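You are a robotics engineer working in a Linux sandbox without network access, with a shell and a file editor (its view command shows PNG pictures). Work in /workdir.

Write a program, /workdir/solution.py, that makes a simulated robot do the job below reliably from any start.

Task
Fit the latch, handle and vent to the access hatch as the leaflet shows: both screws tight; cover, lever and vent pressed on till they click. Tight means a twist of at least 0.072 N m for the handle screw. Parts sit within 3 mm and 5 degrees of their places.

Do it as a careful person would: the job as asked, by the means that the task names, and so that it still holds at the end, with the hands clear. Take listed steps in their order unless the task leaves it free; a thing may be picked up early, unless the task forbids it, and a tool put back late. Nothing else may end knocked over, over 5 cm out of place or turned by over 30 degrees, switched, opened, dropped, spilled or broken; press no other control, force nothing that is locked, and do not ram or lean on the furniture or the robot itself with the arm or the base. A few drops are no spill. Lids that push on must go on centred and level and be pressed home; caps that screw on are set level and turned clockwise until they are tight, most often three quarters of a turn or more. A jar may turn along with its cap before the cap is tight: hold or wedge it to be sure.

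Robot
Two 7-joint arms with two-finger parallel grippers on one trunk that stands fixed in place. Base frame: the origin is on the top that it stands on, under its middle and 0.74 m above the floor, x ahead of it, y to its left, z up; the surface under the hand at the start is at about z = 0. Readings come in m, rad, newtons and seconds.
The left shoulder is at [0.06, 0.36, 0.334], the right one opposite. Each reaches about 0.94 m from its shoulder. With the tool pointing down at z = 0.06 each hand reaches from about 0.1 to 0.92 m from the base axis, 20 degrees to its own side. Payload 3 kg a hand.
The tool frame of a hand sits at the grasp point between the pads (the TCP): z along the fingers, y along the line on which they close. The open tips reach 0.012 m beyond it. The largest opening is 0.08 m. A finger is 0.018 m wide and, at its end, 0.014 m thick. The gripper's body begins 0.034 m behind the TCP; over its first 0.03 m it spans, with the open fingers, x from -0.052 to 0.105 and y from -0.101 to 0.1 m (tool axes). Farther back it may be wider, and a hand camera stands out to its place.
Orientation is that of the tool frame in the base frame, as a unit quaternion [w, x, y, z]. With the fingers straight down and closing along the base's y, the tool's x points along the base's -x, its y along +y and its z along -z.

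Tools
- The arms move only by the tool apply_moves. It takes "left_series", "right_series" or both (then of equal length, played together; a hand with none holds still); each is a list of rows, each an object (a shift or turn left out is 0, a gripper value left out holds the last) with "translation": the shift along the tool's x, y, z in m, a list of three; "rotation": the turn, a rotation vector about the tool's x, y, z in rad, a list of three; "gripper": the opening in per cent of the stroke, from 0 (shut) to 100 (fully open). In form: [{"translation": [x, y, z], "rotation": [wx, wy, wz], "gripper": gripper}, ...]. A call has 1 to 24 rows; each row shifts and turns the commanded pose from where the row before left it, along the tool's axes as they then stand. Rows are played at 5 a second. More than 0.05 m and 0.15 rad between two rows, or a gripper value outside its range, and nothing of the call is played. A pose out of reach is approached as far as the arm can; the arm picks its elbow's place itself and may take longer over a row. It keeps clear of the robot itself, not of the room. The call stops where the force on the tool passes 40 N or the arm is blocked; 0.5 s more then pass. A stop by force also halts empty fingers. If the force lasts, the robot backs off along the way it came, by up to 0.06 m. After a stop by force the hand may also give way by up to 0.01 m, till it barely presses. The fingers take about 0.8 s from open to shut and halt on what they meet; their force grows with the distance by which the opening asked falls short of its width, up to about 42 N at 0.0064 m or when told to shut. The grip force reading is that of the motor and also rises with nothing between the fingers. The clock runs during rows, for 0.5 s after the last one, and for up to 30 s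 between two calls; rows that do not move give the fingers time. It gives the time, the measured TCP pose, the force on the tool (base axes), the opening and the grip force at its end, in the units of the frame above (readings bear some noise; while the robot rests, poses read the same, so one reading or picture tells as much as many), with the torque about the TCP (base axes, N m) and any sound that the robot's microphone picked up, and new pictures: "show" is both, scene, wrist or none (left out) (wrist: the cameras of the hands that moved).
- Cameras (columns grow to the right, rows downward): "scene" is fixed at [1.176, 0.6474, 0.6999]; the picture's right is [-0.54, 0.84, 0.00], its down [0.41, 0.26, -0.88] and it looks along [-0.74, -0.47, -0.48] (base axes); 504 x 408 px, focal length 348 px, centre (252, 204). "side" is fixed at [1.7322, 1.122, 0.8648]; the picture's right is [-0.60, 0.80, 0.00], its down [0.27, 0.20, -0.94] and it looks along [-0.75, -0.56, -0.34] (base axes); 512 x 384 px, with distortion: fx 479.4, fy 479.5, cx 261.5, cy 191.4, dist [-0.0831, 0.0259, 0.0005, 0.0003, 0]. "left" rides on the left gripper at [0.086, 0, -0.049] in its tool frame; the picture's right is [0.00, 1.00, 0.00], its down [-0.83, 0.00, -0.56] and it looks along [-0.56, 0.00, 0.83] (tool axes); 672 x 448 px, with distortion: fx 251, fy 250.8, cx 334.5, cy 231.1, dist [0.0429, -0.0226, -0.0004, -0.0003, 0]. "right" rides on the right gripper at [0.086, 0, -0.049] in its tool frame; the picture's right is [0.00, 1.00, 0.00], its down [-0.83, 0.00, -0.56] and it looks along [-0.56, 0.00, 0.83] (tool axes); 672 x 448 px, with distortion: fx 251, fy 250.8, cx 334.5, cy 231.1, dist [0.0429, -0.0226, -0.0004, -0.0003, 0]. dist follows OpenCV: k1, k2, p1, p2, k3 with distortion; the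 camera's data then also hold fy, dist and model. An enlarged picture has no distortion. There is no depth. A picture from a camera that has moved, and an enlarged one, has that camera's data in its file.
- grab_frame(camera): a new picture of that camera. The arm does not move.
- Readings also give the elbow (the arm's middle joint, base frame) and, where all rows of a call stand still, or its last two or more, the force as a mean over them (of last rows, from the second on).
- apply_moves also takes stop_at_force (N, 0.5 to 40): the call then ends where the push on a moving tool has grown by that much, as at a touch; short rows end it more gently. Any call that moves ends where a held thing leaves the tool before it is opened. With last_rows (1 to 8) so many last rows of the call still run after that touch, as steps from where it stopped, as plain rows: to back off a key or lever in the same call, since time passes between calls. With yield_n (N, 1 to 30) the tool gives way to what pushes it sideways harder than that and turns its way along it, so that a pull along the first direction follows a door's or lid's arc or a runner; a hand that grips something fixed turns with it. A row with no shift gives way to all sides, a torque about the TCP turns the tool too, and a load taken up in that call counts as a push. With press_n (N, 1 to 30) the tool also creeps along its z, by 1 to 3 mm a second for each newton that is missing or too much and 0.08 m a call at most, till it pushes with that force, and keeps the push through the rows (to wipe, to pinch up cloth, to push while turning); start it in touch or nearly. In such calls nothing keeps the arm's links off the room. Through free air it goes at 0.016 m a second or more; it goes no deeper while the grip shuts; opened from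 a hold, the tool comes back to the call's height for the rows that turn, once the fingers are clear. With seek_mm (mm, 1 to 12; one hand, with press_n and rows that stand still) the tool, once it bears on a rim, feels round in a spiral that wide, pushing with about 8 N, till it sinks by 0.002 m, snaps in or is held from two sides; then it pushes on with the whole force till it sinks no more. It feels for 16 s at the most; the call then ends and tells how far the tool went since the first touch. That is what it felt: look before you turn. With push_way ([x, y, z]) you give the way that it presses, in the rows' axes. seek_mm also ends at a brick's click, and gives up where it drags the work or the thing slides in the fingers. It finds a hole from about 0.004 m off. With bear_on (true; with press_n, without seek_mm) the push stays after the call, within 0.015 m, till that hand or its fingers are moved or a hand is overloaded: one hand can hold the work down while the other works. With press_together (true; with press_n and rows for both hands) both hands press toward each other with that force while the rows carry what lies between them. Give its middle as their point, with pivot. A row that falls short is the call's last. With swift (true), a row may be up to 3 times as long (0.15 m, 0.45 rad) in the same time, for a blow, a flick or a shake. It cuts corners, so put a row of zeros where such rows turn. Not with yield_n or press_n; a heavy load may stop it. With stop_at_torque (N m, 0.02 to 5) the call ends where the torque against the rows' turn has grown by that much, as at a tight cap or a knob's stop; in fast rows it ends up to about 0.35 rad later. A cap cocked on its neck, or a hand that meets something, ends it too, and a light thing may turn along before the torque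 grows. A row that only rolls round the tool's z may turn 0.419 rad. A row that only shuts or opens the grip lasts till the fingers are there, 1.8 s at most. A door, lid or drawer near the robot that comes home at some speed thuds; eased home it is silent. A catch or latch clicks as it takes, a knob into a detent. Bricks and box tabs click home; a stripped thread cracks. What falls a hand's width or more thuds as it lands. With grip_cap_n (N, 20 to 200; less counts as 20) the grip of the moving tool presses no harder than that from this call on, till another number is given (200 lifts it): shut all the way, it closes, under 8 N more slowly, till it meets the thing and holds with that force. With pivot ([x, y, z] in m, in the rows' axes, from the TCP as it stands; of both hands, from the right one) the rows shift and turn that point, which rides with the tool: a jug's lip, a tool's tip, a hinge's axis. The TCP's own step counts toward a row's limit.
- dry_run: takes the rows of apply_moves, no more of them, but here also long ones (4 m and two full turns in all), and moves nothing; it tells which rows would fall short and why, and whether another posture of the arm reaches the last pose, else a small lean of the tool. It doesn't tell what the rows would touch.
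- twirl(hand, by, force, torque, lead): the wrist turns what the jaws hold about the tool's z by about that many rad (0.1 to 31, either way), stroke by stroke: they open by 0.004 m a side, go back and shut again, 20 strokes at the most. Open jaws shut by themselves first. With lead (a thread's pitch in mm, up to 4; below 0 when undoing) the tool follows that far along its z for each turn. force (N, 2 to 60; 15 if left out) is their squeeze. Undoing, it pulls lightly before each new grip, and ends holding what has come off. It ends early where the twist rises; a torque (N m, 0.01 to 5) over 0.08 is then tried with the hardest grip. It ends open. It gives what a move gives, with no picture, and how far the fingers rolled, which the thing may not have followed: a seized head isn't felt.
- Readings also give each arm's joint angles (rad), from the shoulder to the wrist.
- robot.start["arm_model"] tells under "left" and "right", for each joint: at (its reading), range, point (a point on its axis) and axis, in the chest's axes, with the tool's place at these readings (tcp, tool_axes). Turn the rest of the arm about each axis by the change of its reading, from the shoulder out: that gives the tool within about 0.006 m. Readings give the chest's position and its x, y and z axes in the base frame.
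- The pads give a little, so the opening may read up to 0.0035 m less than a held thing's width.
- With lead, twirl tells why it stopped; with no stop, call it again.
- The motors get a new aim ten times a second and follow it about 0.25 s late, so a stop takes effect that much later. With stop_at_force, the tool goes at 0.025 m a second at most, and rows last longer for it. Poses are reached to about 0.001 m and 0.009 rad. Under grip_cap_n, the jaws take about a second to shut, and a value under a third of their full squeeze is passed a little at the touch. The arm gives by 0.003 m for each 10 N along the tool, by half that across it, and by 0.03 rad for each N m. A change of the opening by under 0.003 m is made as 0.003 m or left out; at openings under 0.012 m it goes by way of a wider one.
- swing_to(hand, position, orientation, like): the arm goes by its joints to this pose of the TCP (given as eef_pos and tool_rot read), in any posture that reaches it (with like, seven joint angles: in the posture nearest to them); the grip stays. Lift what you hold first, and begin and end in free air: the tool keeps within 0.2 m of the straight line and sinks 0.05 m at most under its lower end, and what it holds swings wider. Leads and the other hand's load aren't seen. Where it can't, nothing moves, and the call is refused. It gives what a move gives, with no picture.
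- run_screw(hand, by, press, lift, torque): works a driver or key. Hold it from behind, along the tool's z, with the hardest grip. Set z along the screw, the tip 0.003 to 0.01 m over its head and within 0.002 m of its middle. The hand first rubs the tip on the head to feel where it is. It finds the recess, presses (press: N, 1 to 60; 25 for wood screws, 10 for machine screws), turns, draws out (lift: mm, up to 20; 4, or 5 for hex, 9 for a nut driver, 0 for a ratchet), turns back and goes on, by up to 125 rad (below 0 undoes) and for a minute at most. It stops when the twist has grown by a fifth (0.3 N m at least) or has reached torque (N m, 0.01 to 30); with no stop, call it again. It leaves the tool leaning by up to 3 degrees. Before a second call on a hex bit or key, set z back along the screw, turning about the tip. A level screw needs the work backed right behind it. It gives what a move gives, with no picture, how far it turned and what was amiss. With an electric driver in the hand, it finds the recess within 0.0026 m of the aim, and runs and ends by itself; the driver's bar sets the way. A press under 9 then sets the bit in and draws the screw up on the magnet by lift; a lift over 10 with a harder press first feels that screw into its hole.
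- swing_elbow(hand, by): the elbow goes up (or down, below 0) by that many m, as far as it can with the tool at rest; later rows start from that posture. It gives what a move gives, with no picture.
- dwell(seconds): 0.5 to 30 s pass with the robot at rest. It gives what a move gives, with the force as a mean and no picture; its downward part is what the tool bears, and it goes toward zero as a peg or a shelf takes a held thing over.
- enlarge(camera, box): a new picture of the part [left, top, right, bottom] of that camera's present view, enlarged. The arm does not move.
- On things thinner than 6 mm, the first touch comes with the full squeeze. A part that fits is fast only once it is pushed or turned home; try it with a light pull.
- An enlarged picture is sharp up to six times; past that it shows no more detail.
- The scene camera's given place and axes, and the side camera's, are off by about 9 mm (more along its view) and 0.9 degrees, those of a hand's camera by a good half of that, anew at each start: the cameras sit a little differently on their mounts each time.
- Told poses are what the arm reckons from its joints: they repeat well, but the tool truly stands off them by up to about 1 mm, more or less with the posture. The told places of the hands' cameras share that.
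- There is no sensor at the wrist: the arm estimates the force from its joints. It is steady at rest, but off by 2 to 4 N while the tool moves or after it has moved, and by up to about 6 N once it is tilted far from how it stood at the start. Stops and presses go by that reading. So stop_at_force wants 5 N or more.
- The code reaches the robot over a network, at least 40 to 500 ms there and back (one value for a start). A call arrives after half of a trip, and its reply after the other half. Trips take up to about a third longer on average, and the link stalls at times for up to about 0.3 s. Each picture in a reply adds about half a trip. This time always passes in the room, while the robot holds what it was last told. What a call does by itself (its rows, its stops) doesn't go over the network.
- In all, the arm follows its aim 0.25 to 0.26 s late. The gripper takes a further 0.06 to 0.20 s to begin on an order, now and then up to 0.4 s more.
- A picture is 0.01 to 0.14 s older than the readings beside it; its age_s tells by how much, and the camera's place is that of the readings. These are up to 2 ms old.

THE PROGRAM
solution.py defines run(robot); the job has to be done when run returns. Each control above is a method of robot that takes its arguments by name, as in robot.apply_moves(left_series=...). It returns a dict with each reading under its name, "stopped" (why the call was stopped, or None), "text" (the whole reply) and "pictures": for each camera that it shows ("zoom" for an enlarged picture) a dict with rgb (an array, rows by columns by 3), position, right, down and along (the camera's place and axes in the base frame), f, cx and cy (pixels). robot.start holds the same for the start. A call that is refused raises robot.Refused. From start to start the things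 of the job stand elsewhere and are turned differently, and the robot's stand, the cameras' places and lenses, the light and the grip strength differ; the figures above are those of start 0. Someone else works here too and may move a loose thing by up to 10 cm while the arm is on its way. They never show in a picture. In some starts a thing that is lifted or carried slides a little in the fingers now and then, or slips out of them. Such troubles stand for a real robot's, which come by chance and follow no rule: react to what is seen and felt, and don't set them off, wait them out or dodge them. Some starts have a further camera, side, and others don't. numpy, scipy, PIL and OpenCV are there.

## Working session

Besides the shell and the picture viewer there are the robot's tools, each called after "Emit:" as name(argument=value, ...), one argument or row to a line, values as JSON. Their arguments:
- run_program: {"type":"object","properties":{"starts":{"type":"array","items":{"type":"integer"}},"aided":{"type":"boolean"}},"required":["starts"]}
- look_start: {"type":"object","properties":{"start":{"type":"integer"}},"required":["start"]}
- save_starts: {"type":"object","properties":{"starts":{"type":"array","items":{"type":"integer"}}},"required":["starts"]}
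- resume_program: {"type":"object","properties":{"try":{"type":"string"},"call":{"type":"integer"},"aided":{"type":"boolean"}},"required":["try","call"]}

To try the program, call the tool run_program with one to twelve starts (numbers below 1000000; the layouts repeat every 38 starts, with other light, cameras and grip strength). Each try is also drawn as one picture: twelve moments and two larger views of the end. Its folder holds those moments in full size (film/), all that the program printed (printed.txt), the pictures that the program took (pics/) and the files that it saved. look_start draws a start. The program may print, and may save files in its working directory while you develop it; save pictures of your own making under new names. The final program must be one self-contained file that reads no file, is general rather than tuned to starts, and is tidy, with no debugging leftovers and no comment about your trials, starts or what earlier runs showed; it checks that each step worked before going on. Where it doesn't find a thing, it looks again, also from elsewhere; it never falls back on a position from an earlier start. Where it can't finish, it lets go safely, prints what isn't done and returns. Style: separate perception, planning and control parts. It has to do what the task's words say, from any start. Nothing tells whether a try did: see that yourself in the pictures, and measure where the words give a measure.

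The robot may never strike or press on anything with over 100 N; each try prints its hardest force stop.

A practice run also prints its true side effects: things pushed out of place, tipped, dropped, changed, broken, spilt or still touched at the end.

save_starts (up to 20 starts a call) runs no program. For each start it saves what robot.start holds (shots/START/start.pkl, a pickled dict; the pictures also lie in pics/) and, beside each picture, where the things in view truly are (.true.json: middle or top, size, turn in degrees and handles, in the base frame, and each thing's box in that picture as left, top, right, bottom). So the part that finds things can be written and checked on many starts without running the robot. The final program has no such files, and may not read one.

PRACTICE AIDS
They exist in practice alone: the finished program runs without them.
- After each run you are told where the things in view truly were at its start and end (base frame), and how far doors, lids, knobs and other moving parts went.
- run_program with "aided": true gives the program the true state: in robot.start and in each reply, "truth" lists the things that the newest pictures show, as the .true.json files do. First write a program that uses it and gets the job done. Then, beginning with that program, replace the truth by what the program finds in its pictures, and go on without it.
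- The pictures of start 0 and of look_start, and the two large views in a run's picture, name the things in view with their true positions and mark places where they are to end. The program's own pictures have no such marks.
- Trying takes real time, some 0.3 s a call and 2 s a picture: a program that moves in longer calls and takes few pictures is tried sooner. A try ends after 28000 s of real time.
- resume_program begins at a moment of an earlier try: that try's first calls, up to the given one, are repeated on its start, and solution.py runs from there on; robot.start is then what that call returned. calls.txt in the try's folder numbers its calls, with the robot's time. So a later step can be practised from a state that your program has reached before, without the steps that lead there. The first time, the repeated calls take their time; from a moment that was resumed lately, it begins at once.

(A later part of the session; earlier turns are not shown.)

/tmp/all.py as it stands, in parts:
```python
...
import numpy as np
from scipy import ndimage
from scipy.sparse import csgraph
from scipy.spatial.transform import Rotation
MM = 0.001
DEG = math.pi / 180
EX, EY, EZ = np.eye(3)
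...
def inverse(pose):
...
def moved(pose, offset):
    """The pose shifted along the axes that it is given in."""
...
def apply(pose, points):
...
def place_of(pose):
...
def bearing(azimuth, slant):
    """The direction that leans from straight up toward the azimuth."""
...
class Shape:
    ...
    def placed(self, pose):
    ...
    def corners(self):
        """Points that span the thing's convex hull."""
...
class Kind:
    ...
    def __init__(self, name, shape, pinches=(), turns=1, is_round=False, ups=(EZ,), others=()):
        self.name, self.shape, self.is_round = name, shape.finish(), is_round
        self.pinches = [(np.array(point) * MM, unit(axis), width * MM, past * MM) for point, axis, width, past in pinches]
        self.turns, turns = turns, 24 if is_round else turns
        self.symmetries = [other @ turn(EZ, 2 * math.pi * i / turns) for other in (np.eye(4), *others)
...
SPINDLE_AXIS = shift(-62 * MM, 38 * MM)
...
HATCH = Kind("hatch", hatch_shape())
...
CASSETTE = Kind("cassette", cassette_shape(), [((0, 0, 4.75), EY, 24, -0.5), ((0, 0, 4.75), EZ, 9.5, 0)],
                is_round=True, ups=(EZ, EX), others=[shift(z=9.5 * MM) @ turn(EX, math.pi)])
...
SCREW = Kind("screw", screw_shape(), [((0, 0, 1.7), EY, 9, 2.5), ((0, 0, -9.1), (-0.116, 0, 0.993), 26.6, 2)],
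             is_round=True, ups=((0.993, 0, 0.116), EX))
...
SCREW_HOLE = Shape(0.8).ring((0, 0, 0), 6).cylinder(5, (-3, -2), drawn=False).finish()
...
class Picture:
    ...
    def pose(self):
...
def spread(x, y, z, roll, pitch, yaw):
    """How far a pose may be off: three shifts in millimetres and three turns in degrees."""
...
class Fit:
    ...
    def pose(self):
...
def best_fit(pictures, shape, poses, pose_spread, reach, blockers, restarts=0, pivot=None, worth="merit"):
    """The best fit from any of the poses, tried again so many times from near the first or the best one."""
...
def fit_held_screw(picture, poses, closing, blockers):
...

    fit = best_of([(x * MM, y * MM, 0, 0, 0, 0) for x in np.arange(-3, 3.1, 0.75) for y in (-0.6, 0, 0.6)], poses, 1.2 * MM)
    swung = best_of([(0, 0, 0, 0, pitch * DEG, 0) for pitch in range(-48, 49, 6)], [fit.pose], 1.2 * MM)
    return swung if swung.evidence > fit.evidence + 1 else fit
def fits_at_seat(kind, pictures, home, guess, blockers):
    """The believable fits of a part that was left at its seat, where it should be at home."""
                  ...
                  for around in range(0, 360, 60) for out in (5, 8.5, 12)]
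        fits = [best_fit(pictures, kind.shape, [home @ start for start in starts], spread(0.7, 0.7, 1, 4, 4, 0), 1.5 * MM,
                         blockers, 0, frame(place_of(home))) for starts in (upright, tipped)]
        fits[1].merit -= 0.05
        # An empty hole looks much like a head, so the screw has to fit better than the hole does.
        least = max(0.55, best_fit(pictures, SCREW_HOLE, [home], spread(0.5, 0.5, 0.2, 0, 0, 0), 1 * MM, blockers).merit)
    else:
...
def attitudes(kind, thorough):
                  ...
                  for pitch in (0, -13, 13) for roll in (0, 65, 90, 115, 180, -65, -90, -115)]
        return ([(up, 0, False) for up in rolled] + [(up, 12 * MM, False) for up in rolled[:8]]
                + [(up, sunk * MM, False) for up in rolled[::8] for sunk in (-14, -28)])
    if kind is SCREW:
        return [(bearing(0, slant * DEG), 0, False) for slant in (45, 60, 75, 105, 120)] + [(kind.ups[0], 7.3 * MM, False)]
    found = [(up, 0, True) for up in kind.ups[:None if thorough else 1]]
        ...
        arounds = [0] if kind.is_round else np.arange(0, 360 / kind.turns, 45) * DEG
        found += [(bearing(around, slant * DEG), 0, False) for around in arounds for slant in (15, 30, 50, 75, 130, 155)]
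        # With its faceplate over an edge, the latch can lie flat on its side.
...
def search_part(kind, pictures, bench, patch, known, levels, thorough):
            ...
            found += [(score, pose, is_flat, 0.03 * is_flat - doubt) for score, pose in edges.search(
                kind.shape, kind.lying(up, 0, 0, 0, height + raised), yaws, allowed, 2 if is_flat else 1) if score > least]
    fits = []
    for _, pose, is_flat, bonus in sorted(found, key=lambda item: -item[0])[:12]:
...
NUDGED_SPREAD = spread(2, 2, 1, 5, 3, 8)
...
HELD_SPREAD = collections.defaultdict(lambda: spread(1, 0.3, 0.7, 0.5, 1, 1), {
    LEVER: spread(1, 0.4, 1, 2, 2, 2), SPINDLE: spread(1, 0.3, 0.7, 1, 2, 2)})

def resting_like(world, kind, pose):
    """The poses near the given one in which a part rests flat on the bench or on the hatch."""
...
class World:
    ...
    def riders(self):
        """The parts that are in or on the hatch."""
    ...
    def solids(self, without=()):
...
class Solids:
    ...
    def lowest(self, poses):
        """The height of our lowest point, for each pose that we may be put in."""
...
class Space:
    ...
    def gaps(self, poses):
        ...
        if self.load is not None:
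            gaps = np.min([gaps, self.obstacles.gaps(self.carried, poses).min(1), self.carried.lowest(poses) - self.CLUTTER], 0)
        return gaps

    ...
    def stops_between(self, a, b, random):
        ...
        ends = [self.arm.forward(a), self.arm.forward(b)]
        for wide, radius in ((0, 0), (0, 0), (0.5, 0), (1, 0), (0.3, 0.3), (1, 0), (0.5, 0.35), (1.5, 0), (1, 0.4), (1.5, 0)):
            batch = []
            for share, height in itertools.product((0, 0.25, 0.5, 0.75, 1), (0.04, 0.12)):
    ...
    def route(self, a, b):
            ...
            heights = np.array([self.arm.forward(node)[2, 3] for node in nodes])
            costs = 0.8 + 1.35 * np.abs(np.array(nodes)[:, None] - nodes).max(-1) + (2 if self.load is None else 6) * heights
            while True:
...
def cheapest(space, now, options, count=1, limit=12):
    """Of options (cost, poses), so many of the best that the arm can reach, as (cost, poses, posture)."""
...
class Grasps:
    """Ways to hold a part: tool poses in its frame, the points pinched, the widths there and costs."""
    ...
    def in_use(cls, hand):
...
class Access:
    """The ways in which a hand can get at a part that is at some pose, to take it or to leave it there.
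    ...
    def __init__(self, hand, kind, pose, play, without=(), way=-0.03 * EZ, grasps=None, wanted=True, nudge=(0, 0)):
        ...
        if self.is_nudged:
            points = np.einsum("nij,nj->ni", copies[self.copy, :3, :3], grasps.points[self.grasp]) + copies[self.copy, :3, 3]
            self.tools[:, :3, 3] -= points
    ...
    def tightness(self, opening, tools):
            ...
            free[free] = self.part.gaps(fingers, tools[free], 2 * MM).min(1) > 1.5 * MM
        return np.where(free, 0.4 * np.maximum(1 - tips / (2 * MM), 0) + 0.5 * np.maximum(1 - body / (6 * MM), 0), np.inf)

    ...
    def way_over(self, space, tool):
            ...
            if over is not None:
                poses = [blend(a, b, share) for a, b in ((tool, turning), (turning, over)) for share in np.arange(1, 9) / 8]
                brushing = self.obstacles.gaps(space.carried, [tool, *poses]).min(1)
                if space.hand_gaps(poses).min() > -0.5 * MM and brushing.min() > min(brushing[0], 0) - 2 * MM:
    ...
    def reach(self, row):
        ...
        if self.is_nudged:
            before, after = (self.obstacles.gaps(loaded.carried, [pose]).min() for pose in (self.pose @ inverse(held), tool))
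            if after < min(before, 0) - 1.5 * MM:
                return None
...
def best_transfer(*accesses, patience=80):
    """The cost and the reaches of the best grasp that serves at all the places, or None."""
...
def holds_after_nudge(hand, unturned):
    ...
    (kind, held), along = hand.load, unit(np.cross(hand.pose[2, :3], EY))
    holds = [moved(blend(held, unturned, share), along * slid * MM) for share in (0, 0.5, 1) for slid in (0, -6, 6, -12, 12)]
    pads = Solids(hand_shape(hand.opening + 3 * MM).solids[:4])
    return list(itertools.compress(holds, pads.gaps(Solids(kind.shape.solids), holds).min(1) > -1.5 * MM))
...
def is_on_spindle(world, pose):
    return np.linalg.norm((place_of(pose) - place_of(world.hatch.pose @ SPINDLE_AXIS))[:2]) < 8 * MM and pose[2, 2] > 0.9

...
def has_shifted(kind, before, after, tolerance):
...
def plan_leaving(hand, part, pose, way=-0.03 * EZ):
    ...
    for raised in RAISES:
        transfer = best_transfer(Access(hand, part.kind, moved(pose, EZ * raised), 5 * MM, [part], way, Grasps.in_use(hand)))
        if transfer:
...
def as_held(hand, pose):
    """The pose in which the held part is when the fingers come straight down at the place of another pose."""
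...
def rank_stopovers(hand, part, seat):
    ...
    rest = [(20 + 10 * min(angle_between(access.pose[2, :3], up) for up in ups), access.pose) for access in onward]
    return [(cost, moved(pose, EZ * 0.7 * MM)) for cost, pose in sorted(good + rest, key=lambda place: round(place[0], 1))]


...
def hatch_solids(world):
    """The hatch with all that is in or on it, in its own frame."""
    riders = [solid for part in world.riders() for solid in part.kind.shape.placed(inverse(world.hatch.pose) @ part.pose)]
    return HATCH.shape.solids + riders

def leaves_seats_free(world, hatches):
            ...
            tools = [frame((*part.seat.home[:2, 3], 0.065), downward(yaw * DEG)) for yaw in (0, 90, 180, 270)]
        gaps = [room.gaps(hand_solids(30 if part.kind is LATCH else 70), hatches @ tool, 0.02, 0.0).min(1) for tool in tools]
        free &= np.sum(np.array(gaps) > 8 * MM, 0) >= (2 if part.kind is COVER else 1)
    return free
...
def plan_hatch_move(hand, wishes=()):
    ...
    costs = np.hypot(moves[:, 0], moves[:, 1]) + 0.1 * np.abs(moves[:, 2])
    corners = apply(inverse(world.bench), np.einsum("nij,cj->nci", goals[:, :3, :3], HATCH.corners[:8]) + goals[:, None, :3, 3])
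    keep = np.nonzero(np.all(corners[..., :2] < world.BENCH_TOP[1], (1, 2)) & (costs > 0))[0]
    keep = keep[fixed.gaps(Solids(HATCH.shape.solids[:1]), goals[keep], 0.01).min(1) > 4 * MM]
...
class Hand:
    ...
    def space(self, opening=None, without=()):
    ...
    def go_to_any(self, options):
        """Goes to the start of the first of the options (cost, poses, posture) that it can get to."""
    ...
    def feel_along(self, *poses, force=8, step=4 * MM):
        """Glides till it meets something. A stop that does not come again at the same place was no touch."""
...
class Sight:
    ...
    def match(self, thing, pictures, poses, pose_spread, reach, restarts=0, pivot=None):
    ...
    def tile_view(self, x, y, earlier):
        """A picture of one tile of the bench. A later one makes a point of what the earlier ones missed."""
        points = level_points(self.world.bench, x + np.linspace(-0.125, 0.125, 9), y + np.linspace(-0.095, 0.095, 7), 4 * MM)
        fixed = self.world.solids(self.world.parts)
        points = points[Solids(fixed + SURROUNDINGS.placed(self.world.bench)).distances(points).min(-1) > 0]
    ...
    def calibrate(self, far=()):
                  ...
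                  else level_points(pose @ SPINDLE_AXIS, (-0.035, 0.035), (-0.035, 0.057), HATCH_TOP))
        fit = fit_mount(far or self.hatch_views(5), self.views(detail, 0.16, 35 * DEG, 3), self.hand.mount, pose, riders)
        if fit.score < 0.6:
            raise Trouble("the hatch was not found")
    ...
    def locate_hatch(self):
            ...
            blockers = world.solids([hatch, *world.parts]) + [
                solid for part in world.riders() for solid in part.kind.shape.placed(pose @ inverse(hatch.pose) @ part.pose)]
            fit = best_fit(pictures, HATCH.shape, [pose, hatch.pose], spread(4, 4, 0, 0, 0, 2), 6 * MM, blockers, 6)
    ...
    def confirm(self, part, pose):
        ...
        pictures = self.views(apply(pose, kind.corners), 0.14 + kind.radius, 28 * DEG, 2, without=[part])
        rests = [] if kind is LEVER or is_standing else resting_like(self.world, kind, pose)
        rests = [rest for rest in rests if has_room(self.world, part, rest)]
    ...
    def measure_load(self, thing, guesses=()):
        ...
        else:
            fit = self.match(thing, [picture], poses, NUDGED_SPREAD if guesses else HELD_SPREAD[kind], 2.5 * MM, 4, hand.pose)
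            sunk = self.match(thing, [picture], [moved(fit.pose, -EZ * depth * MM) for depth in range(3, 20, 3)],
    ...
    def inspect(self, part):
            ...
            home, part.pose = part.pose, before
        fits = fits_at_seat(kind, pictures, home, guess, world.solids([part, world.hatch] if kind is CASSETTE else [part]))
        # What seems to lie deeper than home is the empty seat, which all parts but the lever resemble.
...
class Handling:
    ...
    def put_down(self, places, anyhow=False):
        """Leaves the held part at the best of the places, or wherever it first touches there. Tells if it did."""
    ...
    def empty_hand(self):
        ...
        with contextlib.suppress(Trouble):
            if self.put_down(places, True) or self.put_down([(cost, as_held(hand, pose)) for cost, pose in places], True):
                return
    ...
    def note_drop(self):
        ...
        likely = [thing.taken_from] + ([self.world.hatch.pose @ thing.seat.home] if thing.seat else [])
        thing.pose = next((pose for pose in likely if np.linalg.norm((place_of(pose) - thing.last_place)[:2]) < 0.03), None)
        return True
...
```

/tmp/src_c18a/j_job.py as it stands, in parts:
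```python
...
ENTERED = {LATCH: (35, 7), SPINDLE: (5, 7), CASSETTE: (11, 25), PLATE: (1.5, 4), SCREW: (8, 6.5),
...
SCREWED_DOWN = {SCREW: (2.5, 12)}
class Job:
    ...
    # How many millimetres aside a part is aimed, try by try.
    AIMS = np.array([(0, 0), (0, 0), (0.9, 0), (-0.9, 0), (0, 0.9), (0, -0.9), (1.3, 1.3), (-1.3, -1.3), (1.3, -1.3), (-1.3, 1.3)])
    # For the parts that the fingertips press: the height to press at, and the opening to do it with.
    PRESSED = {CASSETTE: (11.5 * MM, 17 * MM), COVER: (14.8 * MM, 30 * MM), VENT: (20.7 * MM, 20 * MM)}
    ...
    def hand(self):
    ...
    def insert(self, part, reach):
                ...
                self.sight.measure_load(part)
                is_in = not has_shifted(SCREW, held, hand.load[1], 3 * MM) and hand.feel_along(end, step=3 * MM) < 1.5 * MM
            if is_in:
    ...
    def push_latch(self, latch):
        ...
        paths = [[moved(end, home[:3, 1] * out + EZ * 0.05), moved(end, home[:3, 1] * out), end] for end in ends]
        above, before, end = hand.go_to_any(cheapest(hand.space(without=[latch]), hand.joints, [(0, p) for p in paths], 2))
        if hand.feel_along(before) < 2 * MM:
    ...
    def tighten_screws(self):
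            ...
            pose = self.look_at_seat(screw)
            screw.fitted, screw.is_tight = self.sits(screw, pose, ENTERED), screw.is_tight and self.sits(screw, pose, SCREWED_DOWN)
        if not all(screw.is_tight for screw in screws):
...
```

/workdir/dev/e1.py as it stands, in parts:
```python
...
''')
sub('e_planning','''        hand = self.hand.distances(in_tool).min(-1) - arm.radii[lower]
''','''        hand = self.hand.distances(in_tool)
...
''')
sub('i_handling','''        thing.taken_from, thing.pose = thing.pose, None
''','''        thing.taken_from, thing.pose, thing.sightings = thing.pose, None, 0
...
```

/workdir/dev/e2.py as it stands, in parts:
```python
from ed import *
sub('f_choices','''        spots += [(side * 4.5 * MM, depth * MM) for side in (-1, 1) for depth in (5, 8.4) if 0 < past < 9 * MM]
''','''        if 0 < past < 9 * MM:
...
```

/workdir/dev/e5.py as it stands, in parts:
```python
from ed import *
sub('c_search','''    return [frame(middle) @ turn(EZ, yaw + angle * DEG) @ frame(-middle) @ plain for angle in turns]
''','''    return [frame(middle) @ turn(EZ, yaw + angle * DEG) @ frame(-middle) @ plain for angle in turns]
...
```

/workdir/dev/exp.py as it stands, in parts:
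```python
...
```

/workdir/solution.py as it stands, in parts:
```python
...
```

```bash
cd /workdir; cat > dev/t90.py <<'EOF'
from ed import *
S=sub
S('b_parts',"width * MM, past * MM) for point, axis, width, past in pinches]","width * MM, past * MM)\n                        for point, axis, width, past in pinches]")
S('c_search',"for y in (-0.6, 0, 0.6)], poses, 1.2 * MM)","for y in (-0.6, 0, 0.6)],\n                  poses, 1.2 * MM)")
S('c_search',"spread(0.7, 0.7, 1, 4, 4, 0), 1.5 * MM,\n                         blockers, 0,","spread(0.7, 0.7, 1, 4, 4, 0),\n                         1.5 * MM, blockers, 0,")
S('c_search',"        least = max(0.55, best_fit(pictures, SCREW_HOLE, [home], spread(0.5, 0.5, 0.2, 0, 0, 0), 1 * MM, blockers).merit)","        hole = best_fit(pictures, SCREW_HOLE, [home], spread(0.5, 0.5, 0.2, 0, 0, 0), 1 * MM, blockers)\n        least = max(0.55, hole.merit)")
S('c_search',"        return [(bearing(0, slant * DEG), 0, False) for slant in (45, 60, 75, 105, 120)] + [(kind.ups[0], 7.3 * MM, False)]","        return ([(bearing(0, slant * DEG), 0, False) for slant in (45, 60, 75, 105, 120)]\n                + [(kind.ups[0], 7.3 * MM, False)])")
S('c_search',"0, False) for around in arounds for slant in (15, 30, 50, 75, 130, 155)]","0, False)\n                  for around in arounds for slant in (15, 30, 50, 75, 130, 155)]")
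S('c_search',"2 if is_flat else 1) if score > least]","2 if is_flat else 1)\n                if score > least]")
S('c_search',"def resting_like(world, kind, pose):","def resting_like(kind, pose):")
S('h_sight',"resting_like(self.world, kind, pose)","resting_like(kind, pose)")
S('a_geometry',"from scipy import ndimage\n","")
S('e_planning',".min(1), self.carried.lowest(poses) - self.CLUTTER], 0)",".min(1),\n                           self.carried.lowest(poses) - self.CLUTTER], 0)")
S('e_planning',"(0.3, 0.3), (1, 0), (0.5, 0.35), (1.5, 0), (1, 0.4), (1.5, 0)):","(0.3, 0.3),\n                             (1, 0), (0.5, 0.35), (1.5, 0), (1, 0.4), (1.5, 0)):")
S('e_planning',"            costs = 0.8 + 1.35 * np.abs(np.array(nodes)[:, None] - nodes).max(-1) + (2 if self.load is None else 6) * heights","            swings = np.abs(np.array(nodes)[:, None] - nodes).max(-1)\n            costs = 0.8 + 1.35 * swings + (2 if self.load is None else 6) * heights")
S('f_choices',"""            points = np.einsum("nij,nj->ni", copies[self.copy, :3, :3], grasps.points[self.grasp]) + copies[self.copy, :3, 3]""","""            points = (np.einsum("nij,nj->ni", copies[self.copy, :3, :3], grasps.points[self.grasp])\n                      + copies[self.copy, :3, 3])""")
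S('f_choices',"        return np.where(free, 0.4 * np.maximum(1 - tips / (2 * MM), 0) + 0.5 * np.maximum(1 - body / (6 * MM), 0), np.inf)","        tightness = 0.4 * np.maximum(1 - tips / (2 * MM), 0) + 0.5 * np.maximum(1 - body / (6 * MM), 0)\n        return np.where(free, tightness, np.inf)")
S('f_choices',"for a, b in ((tool, turning), (turning, over)) for share in np.arange(1, 9) / 8]","for a, b in ((tool, turning), (turning, over))\n                         for share in np.arange(1, 9) / 8]")
S('f_choices',"[pose]).min() for pose in (self.pose @ inverse(held), tool))","[pose]).min()\n                             for pose in (self.pose @ inverse(held), tool))")
S('f_moves',"along * slid * MM) for share in (0, 0.5, 1) for slid in (0, -6, 6, -12, 12)]","along * slid * MM)\n             for share in (0, 0.5, 1) for slid in (0, -6, 6, -12, 12)]")
S('f_moves',"    return np.linalg.norm((place_of(pose) - place_of(world.hatch.pose @ SPINDLE_AXIS))[:2]) < 8 * MM and pose[2, 2] > 0.9","    aside = (place_of(pose) - place_of(world.hatch.pose @ SPINDLE_AXIS))[:2]\n    return np.linalg.norm(aside) < 8 * MM and pose[2, 2] > 0.9")
S('f_moves',"        transfer = best_transfer(Access(hand, part.kind, moved(pose, EZ * raised), 5 * MM, [part], way, Grasps.in_use(hand)))","        access = Access(hand, part.kind, moved(pose, EZ * raised), 5 * MM, [part], way, Grasps.in_use(hand))\n        transfer = best_transfer(access)")
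S('f_moves',"0.7 * MM)) for cost, pose in sorted(good + rest,","0.7 * MM))\n            for cost, pose in sorted(good + rest,")
S('f_moves',"    riders = [solid for part in world.riders() for solid in part.kind.shape","    riders = [solid for part in world.riders()\n              for solid in part.kind.shape")
S('f_moves',"hatches @ tool, 0.02, 0.0).min(1) for tool in tools]","hatches @ tool, 0.02, 0.0).min(1)\n                for tool in tools]")
S('f_moves',"""    corners = apply(inverse(world.bench), np.einsum("nij,cj->nci", goals[:, :3, :3], HATCH.corners[:8]) + goals[:, None, :3, 3])""","""    corners = apply(inverse(world.bench),\n                    np.einsum("nij,cj->nci", goals[:, :3, :3], HATCH.corners[:8]) + goals[:, None, :3, 3])""")
S('h_sight',"x + np.linspace(-0.125, 0.125, 9), y + np.linspace(-0.095, 0.095, 7), 4 * MM)","x + np.linspace(-0.125, 0.125, 9), y + np.linspace(-0.095, 0.095, 7),\n                              4 * MM)")
S('h_sight',"35 * DEG, 3), self.hand.mount, pose, riders)","35 * DEG, 3),\n                        self.hand.mount, pose, riders)")
S('h_sight',"                solid for part in world.riders() for solid in part.kind.shape.placed(pose","                solid for part in world.riders()\n                for solid in part.kind.shape.placed(pose")
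S('h_sight',"            fit = self.match(thing, [picture], poses, NUDGED_SPREAD if guesses else HELD_SPREAD[kind], 2.5 * MM, 4, hand.pose)","            doubt = NUDGED_SPREAD if guesses else HELD_SPREAD[kind]\n            fit = self.match(thing, [picture], poses, doubt, 2.5 * MM, 4, hand.pose)")
S('h_sight',"        fits = fits_at_seat(kind, pictures, home, guess, world.solids([part, world.hatch] if kind is CASSETTE else [part]))","        blockers = world.solids([part, world.hatch] if kind is CASSETTE else [part])\n        fits = fits_at_seat(kind, pictures, home, guess, blockers)")
S('i_handling',"            if self.put_down(places, True) or self.put_down([(cost, as_held(hand, pose)) for cost, pose in places], True):","            if (self.put_down(places, True)\n                    or self.put_down([(cost, as_held(hand, pose)) for cost, pose in places], True)):")
S('i_handling',"        thing.pose = next((pose for pose in likely if np.linalg.norm((place_of(pose) - thing.last_place)[:2]) < 0.03), None)","        near = [pose for pose in likely if np.linalg.norm((place_of(pose) - thing.last_place)[:2]) < 0.03]\n        thing.pose = near[0] if near else None")
S('j_job',"(0, 0.9), (0, -0.9), (1.3, 1.3),","(0, 0.9), (0, -0.9),\n                     (1.3, 1.3),")
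S('j_job',"is_in = not has_shifted(SCREW, held, hand.load[1], 3 * MM) and hand.feel_along(end, step=3 * MM) < 1.5 * MM","is_in = (not has_shifted(SCREW, held, hand.load[1], 3 * MM)\n                         and hand.feel_along(end, step=3 * MM) < 1.5 * MM)")
S('j_job',"        above, before, end = hand.go_to_any(cheapest(hand.space(without=[latch]), hand.joints, [(0, p) for p in paths], 2))","        choices = cheapest(hand.space(without=[latch]), hand.joints, [(0, path) for path in paths], 2)\n        above, before, end = hand.go_to_any(choices)")
S('j_job',"            screw.fitted, screw.is_tight = self.sits(screw, pose, ENTERED), screw.is_tight and self.sits(screw, pose, SCREWED_DOWN)","            screw.fitted = self.sits(screw, pose, ENTERED)\n            screw.is_tight = screw.is_tight and self.sits(screw, pose, SCREWED_DOWN)")
EOF
cd dev && python3 t90.py; cd ..; awk 'length > 120 {print FILENAME": "FNR": "length}' src/*.py; cat src/*.py > /tmp/all.py; python3 -c "import sys; sys.path.insert(0,'/tmp'); import all; print('ok')"; cat src/j_job.py
```

```text
ok


# ======================================================================================
# The job
# ======================================================================================

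# How many millimetres short of home a part may be, and how many degrees askew: once it has entered
# its seat and only has to be pushed on, and when it is fitted. A screw is fitted when it stands in its hole.
ENTERED = {LATCH: (35, 7), SPINDLE: (5, 7), CASSETTE: (11, 25), PLATE: (1.5, 4), SCREW: (8, 6.5),
           COVER: (5, 7), LEVER: (12, 7), VENT: (8, 10)}
FITTED = {**ENTERED, LATCH: (1.5, 5), CASSETTE: (2.5, 8), COVER: (1.5, 3), LEVER: (2, 4), VENT: (1.5, 3)}
SCREWED_DOWN = {SCREW: (2.5, 12)}


class Job:
    ATTEMPTS = 14
    SNAP_FORCES = (20, 31, 37)
    SCREW_TORQUE = 0.12
    # How many millimetres aside a part is aimed, try by try.
    AIMS = np.array([(0, 0), (0, 0), (0.9, 0), (-0.9, 0), (0, 0.9), (0, -0.9),
                     (1.3, 1.3), (-1.3, -1.3), (1.3, -1.3), (-1.3, 1.3)])
    # For the parts that the fingertips press: the height to press at, and the opening to do it with.
    PRESSED = {CASSETTE: (11.5 * MM, 17 * MM), COVER: (14.8 * MM, 30 * MM), VENT: (20.7 * MM, 20 * MM)}

    def __init__(self, robot):
        self.robot, self.world = robot, World()
        self.pair = [Handling(Hand(robot, side, self.world)) for side in ("right", "left")]
        self.handling = self.pair[0]
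        self.cramps = 0

    @property
    def hand(self):
        return self.handling.hand

    @property
    def sight(self):
        return self.handling.sight

    def steps(self):
        fitting = [(f"fit the {part.name}", functools.partial(self.fit, part)) for part in self.world.parts]
        cover = [part.kind for part in self.world.parts].index(COVER)
        return [("find the hatch and the parts", self.get_ready), *fitting[:cover],
                ("tighten the screws", self.tighten_screws), *fitting[cover:]]

    def get_ready(self):
        world = self.world
        world.bench = look_for_bench([handling.hand for handling in self.pair[::-1]])
        world.driver.pose = world.bench @ DRIVER_IN_HOLDER
        poses = [world.bench @ frame((x, y, 0.25), downward(0)) for x in (0, 0.25, 0.5) for y in (0, 0.1, 0.2)]
        self.pair.sort(key=lambda handling: sum(len(handling.hand.arm.postures(pose)) > 0 for pose in poses))
        idle, self.handling = self.pair
        idle.rest()
        self.sight.survey()

    # Sharing the work between the hands

    def roles(self):
        """The helping and the working hand. They swap after every second time that the work was cramped."""
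        return self.pair[::-1] if self.cramps // 2 % 2 else self.pair

    def use(self, handling):
        if handling is not self.handling:
            self.handling.rest()
            self.handling = handling
        if not self.sight.is_calibrated:
            self.sight.calibrate()

    def give_driver(self, holder):
        """Sees to it that the driver is in that hand, or else in its holder."""
        for handling in self.pair:
            if handling.held is self.world.driver and handling is not holder:
                self.use(handling)
                self.return_driver()
        if holder is not None and holder.held is not self.world.driver:
            self.use(holder)
            self.take_driver()

    def arrange_for_fitting(self):
        """Where the work was cramped, the helping hand holds the tall driver out of the way."""
        helper, worker = self.roles()
        self.give_driver(helper if self.cramps % 2 or helper.held is self.world.driver else None)
        self.use(worker)

    # Fitting a part

    def fit(self, part):
        self.arrange_for_fitting()
        kind, pose = part.kind, self.look_at_seat(part)
        is_there = self.sits(part, pose, ENTERED)
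        if kind in (COVER, LEVER, VENT) and (kind is LEVER or part.presses > 1) and not self.has_snapped():
            is_there = False
        if not is_there and not any(self.deliver(part) for _ in range(5)):
            raise Trouble(f"the {part.name} can't be held the right way")
        if kind is LATCH:
            self.push_latch(part)
        elif kind in (COVER, VENT) or kind is CASSETTE and is_there and not self.sits(part, pose, FITTED):
            self.press(part)
        self.check(part)

    def has_snapped(self):
        return "snap" in self.world.sounds or "click" in self.world.sounds

    def sits(self, part, pose, limits):
        """Whether a part at that pose is in its seat, within the limits."""
        if pose is None:
            return False
        aside, out, angle = misfit(self.world, part, pose)
        return aside < 2.2 * MM and out < limits[part.kind][0] * MM and angle < limits[part.kind][1] * DEG

    def look_at_seat(self, part):
        """The pose of a part that may be at its seat, if it is seen there."""
        if part.taken_from is None or self.handling.held is part or not may_be_at_seat(self.world, part):
            return None
        part.pose = self.sight.inspect(part)
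        part.last_place = place_of(self.world.hatch.pose @ part.seat.home) if part.pose is None else None
        return part.pose

    def deliver(self, part):
        """Brings a part to its seat and lets go. Tells False if that takes a new plan or another grip."""
        hand, reach = self.hand, self.handling.fetch(part)
        self.world.sounds, part.presses = "", 0
        try:
            self.insert(part, reach)
        except Slid:
            hand.get_clear()
            return False
        is_lever = part.kind is LEVER
        if is_lever and holds_neck(inverse(hand.load[1])) and self.sits(part, hand.pose @ hand.load[1], ENTERED):
            self.snap_on(self.world.hatch.pose @ part.seat.home @ inverse(hand.load[1]))
        self.handling.let_go(reach.opening, [inverse(reach.tool) @ pose for pose in reach.out])
        return not is_lever or self.has_snapped()

    def align(self, part):
        """Measures the part in the fingers, and the seat from the same place."""
        world = self.world
        seat = apply(release_pose(world, part), part.kind.corners).mean(0)
        size = (-0.035, 0.035) if part.kind is SCREW else (-0.055, 0.055)
        self.sight.measure_load(part)
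        picture = self.hand.zoom(level_points(frame(seat * (1, 1, 0)), size, size, HATCH_TOP))
        self.sight.refit_hatch([picture], seat, anchor_of(world, part))

    def insert(self, part, reach):
        """Brings the held part into its seat. After a miss it looks again and aims a little aside."""
        hand, world = self.hand, self.world
        reach = reach._replace(held=hand.load[1])
        goal = inverse(world.hatch.pose) @ reach.tool @ reach.held
        way = world.hatch.pose[:3, :3] @ part.seat.way
        across = axes_from(way, EY if abs(way[2]) else EZ)[:, :2] * MM

        def aim():
            self.align(part)
            tool = world.hatch.pose @ goal @ inverse(hand.load[1])
            if not still_serves(hand, part, reach, tool):
                raise Slid(f"the {part.name} has slid in the fingers")
            end = moved(tool, across @ self.AIMS[part.misses % len(self.AIMS)])
            hand.glide(moved(end, -way))
            return moved(end, -way), end

        hand.go(*reach.over[::-1], reach.tool, *reach.out, without=[part])
        aim()
        for _ in self.AIMS:
            (start, end), held = aim(), hand.load[1]
            is_in = hand.feel_along(end, step=3 * MM) < 1.5 * MM or self.sits(part, hand.pose @ held, ENTERED)
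            if is_in and part.kind is SCREW:
                # A screw that misses its hole swings in the fingers without any force to speak of.
                hand.glide(start, step=4 * MM)
                self.sight.measure_load(part)
                is_in = (not has_shifted(SCREW, held, hand.load[1], 3 * MM)
                         and hand.feel_along(end, step=3 * MM) < 1.5 * MM)
            if is_in:
                return
            part.misses += 1
            hand.glide(start, step=8 * MM)
        self.handling.put_away()
        raise Trouble(f"the {part.name} does not go into its seat")

    def push_latch(self, latch):
        """Pushes the latch home by its faceplate, with a finger on either side of the bolt."""
        hand, world = self.hand, self.world
        home = world.hatch.pose @ latch.seat.home
        out = max((inverse(home) @ latch.pose)[1, 3], 0) + 8 * MM
        hand.set_opening(24 * MM)
        ends = [home @ frame((0, 69 * MM, 13.5 * MM), downward(yaw)) for yaw in (90 * DEG, -90 * DEG)]
        paths = [[moved(end, home[:3, 1] * out + EZ * 0.05), moved(end, home[:3, 1] * out), end] for end in ends]
        choices = cheapest(hand.space(without=[latch]), hand.joints, [(0, path) for path in paths], 2)
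        above, before, end = hand.go_to_any(choices)
        if hand.feel_along(before) < 2 * MM:
            hand.feel_along(end, step=3 * MM)
            latch.pose = home
        hand.glide(before, above)

    def snap_on(self, tool):
        """Pushes down past a pose of the tool, harder each time, till a part is heard to snap on."""
        for force in self.SNAP_FORCES:
            self.hand.glide(moved(tool, -EZ * 20 * MM), step=1.2 * MM, stop_at_force=force)
            if self.has_snapped():
                break
        self.hand.glide(self.hand.pose)

    def press(self, part):
        """Presses a part down with the fingertips, one of them on its highest side."""
        hand, world = self.hand, self.world
        height, opening = self.PRESSED[part.kind]
        top = world.hatch.pose @ part.seat.home @ shift(z=height + Grasps.TIP)
        hand.set_opening(opening)
        tools = [frame(place_of(top), downward(yaw_of(top) + yaw)) for yaw in np.arange(12) * 30 * DEG]
        room = hand.space(without=[part]).hand_gaps([moved(tool, EZ * 3 * MM) for tool in tools])
        options = [(10 * abs(tool[:3, 0] @ part.pose[:3, 2]), [moved(tool, EZ * 0.05), tool])
                   for tool, gap in zip(tools, room) if gap > 0.5 * MM]
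        above, tool = hand.go_to_any(cheapest(hand.space(without=[part]), hand.joints, options, 3))
        part.presses += 1
        if part.kind is CASSETTE:
            hand.feel_along(tool, step=2 * MM)
        elif hand.feel_along(moved(tool, EZ * 2 * MM)) < 12 * MM:
            self.snap_on(tool)
        hand.glide(above)
        part.pose = seated_like(world, part, part.pose)

    def check(self, part):
        """Looks whether the part is at home in its seat."""
        pose = self.sight.inspect(part)
        if pose is None:
            raise Trouble(f"the {part.name} is not at its seat")
        part.pose = pose
        if not self.sits(part, pose, FITTED):
            aside, out, angle = misfit(self.world, part, pose)
            raise Trouble(f"the {part.name} is {aside / MM:.1f} mm beside its seat, {out / MM:.1f} mm out of it "
                          f"and {angle / DEG:.0f} degrees askew")
        if part.kind in (COVER, LEVER, VENT) and not self.has_snapped():
            raise Trouble(f"the {part.name} was not heard to snap on")
        part.pose, part.fitted = pose if part.kind is SCREW else seated_like(self.world, part, pose), True

    # The screws

    def tighten_screws(self):
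        """Drives each screw home, puts the driver back, and looks whether the heads are down."""
        screws = [part for part in self.world.parts if part.kind is SCREW]
        for screw in screws:
            if not screw.fitted:
                self.fit(screw)
        for screw in screws:
            if not screw.is_tight:
                self.drive(screw)
        self.give_driver(None)
        for screw in screws:
            pose = self.look_at_seat(screw)
            screw.fitted = self.sits(screw, pose, ENTERED)
            screw.is_tight = screw.is_tight and self.sits(screw, pose, SCREWED_DOWN)
        if not all(screw.is_tight for screw in screws):
            raise Trouble("a screw is not tight")

    def take_driver(self):
        hand, driver = self.hand, self.world.driver
        upright = self.world.bench @ DRIVER_IN_HOLDER
        points = apply(upright, DRIVER.corners)
        pictures = self.sight.views(points[points[:, 2] > 0.08], 0.22, 45 * DEG, 2, without=[driver])
        fit = self.sight.match(driver, pictures, [upright @ turn(EZ, yaw * DEG) for yaw in range(-80, 81, 20)],
                               spread(2, 2, 0.5, 2, 2, 8), 4 * MM, 2)
        if fit.score < 0.55:
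            raise Trouble("the driver is not in its holder")
        driver.pose = fit.pose
        from_behind = grasps_of(DRIVER).poses[:, 2, 2] < -0.999
        transfer = best_transfer(Access(hand, DRIVER, driver.pose, 20 * MM, [driver], -0.08 * EZ, wanted=from_behind))
        if not transfer:
            raise Cramped("the hand can't get at the driver")
        self.handling.take(driver, transfer[1])

    def drive(self, screw):
        """Sets the bit over a screw and runs it in, till the twist rises with the head down."""
        worker = self.roles()[1]
        self.give_driver(worker)
        self.use(worker)
        hand, world, driver = self.hand, self.world, self.world.driver

        def tool_at(yaw, height):
            return flat(*apply(screw.pose, SCREW_TOP) + EZ * height, yaw) @ inverse(hand.load[1])

        head, solids = apply(screw.pose, SCREW.corners), world.solids([screw])
        options = []
        for yaw in np.arange(12) * 30 * DEG:
            poses = [tool_at(yaw, 0.04), tool_at(yaw, -0.015)]
            if hand.space().hand_gaps(poses).min() > 15 * MM:
                options.append((3 * hidden(head, place_of(poses[1] @ hand.TOLD_MOUNT), solids).mean(), poses))
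        above = hand.go_to_any(cheapest(hand.space(), hand.joints, options, 3))[0]
        yaw = yaw_of(above @ hand.load[1])
        for height in (25 * MM, 14 * MM):
            self.sight.measure_load(driver)
            hand.glide(tool_at(yaw, height))
            if not self.sight.glance(screw, spread(1.5, 1.5, 0.3, 1, 1, 0), 0.55):
                hand.glide(above)
                screw.fitted = False
                raise Trouble(f"the {screw.name} is not where it was")
        hand.glide(tool_at(yaw, 5 * MM))
        reply = hand.read(self.robot.run_screw(hand=hand.side, by=120, press=10, lift=4, torque=self.SCREW_TORQUE))
        hand.aim, head_down = hand.pose, apply(world.hatch.pose @ screw.seat.home, SCREW_TOP)
        is_down = place_of(hand.pose @ hand.load[1])[2] < head_down[2] - 1.5 * MM
        hand.glide(moved(hand.pose, EZ * 0.045))
        # The hatch may have turned along in the end.
        self.sight.locate_hatch()
        screw.is_tight = "twist has grown" in (reply["stopped"] or "") and is_down
        screw.fitted = screw.is_tight
        if not screw.is_tight:
            raise Trouble(f"the {screw.name} did not get tight")
        screw.pose = seated_like(world, screw, screw.pose)

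    def return_driver(self):
        hand, world, driver = self.hand, self.world, self.world.driver
        self.sight.measure_load(driver)
        for yaw in (0, 12, -12, 22, -22, 45, -45, 90, -90, 135, -135, 180):
            upright = DRIVER_IN_HOLDER @ turn(EZ, yaw * DEG)
            transfer = plan_leaving(hand, driver, world.bench @ upright, -0.072 * EZ)
            if transfer:
                break
        else:
            raise Trouble("the driver can't be got to its holder")
        reach = transfer[1]
        hand.go(*reach.over[::-1], reach.tool, *reach.out, without=[driver])
        for x, y in 2 * MM * self.AIMS:
            self.sight.measure_load(driver)
            tool = world.bench @ shift(x, y) @ upright @ inverse(hand.load[1])
            hand.glide(moved(tool, EZ * 0.072))
            if hand.feel_along(tool) < 4 * MM:
                return self.handling.let_go(reach.opening, [inverse(reach.tool) @ pose for pose in reach.out])
            hand.glide(moved(tool, EZ * 0.075))
        raise Trouble("the driver does not go into its holder")

    # Going on after trouble

    def recover(self, attempt):
        """Gets the hand clear and brings what is known up to date, more thoroughly every other time."""
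        hand, handling = self.hand, self.handling
        handling.note_drop()
        hand.get_clear()
        if self.world.is_surveyed and self.sight.is_calibrated:
            self.sight.locate_hatch()
            if attempt % 2 and handling.held is None:
                self.sight.review()
            elif attempt % 2 and handling.held is not self.world.driver:
                handling.empty_hand()

    def insist(self, name, step):
        self.world.sounds, self.cramps = "", 0
        for attempt in range(self.ATTEMPTS):
            try:
                if attempt:
                    self.recover(attempt - 1)
                step()
                return True
            except Exception as trouble:
                print(f"Trouble while trying to {name}: {trouble}.")
                if isinstance(trouble, Cramped) or len(self.world.mishaps) > 2:
                    self.cramps += 1
                    self.world.mishaps.clear()
        return False

    def withdraw(self):
        """Leaves both hands empty and clear of everything."""
        self.handling.put_away()
        self.give_driver(None)
        self.hand.get_clear()

    def run(self):
        steps = self.steps()
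        while steps and self.insist(*steps[0]):
            steps.pop(0)
        if not self.insist("put everything down", self.withdraw):
            steps.append(("put everything down", self.withdraw))
        print("Not done: " + ", ".join(name for name, _ in steps) + "." if steps else "Done.")


def run(robot):
    Job(robot).run()
```

```bash
cd /workdir/dev; export OMP_NUM_THREADS=1; (timeout 400 python3 t25.py 20 > o1 2>&1 &); timeout 400 python3 t25.py 25 > o2 2>&1; sleep 20; tail -n 4 o1 o2 | cut -c1-200; cd ..; cat src/*.py > solution.py; cp solution.py /tmp/solution_v1.py; python3 -c "import solution; print(solution.run)"
```

```text
==> o1 <==
  File "/workdir/dev/t25.py", line 8, in fix
    for p in s.w.parts[4:6]: p.pose=resting_like(s.w,SCREW,p.pose)[0]
                                    ~~~~~~~~~~~~^^^^^^^^^^^^^^^^^^
TypeError: resting_like() takes 2 positional arguments but 3 were given

==> o2 <==
  File "/workdir/dev/t25.py", line 8, in fix
    for p in s.w.parts[4:6]: p.pose=resting_like(s.w,SCREW,p.pose)[0]
                                    ~~~~~~~~~~~~^^^^^^^^^^^^^^^^^^
TypeError: resting_like() takes 2 positional arguments but 3 were given
<function run at 0x7f7acfbd28e0>
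```

```bash
cd /workdir/dev; grep -l "resting_like(s.w," *.py | xargs sed -i 's/resting_like(s.w,/resting_like(/'; grep -n "resting_like" *.py | cut -c1-140; export OMP_NUM_THREADS=1; (timeout 400 python3 t25.py 20 > o1 2>&1 &); timeout 400 python3 t25.py 25 > o2 2>&1; sleep 20; tail -n 4 o1 o2 | cut -c1-200
```

```text
e5.py:5:sub('h_sight','''        rests = [] if kind is LEVER or is_standing else resting_like(self.world, kind, pose)
e5.py:6:''','''        rests = [] if kind is LEVER or is_standing else resting_like(self.world, kind, pose)
t25.py:8:        for p in s.w.parts[4:6]: p.pose=resting_like(SCREW,p.pose)[0]
t66.py:4:for p in w.parts[4:6]: p.pose=resting_like(w,SCREW,p.pose)[0]
t75.py:5:rests=resting_like(w,SCREW,fit.pose); print(S.match(part,pics,rests,LYING_SPREAD,4*MM,3).merit, S.match(part,pics,[fit.pose],.6*PRO
t90.py:10:S('c_search',"def resting_like(world, kind, pose):","def resting_like(kind, pose):")
t90.py:11:S('h_sight',"resting_like(self.world, kind, pose)","resting_like(kind, pose)")
==> o1 <==
20 park latch [520, 75] park first screw [535, 225] HATCH [ 0. 90.] 0 spi:23/22 c6 ros:31/30 (fir:0/0) fir:46/38 (sec:0/0) sec:46/38 way:lever [no way 8] FAIL lever **LIFT (lev:16/15) <45/45> lev:0/0 

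==> o2 <==
25 spi:23/23 c5 (fir:29/29) fir:46/38 (sec:29/29) sec:46/38 (lev:22/7) <30/60> lev:0/0 39s
```

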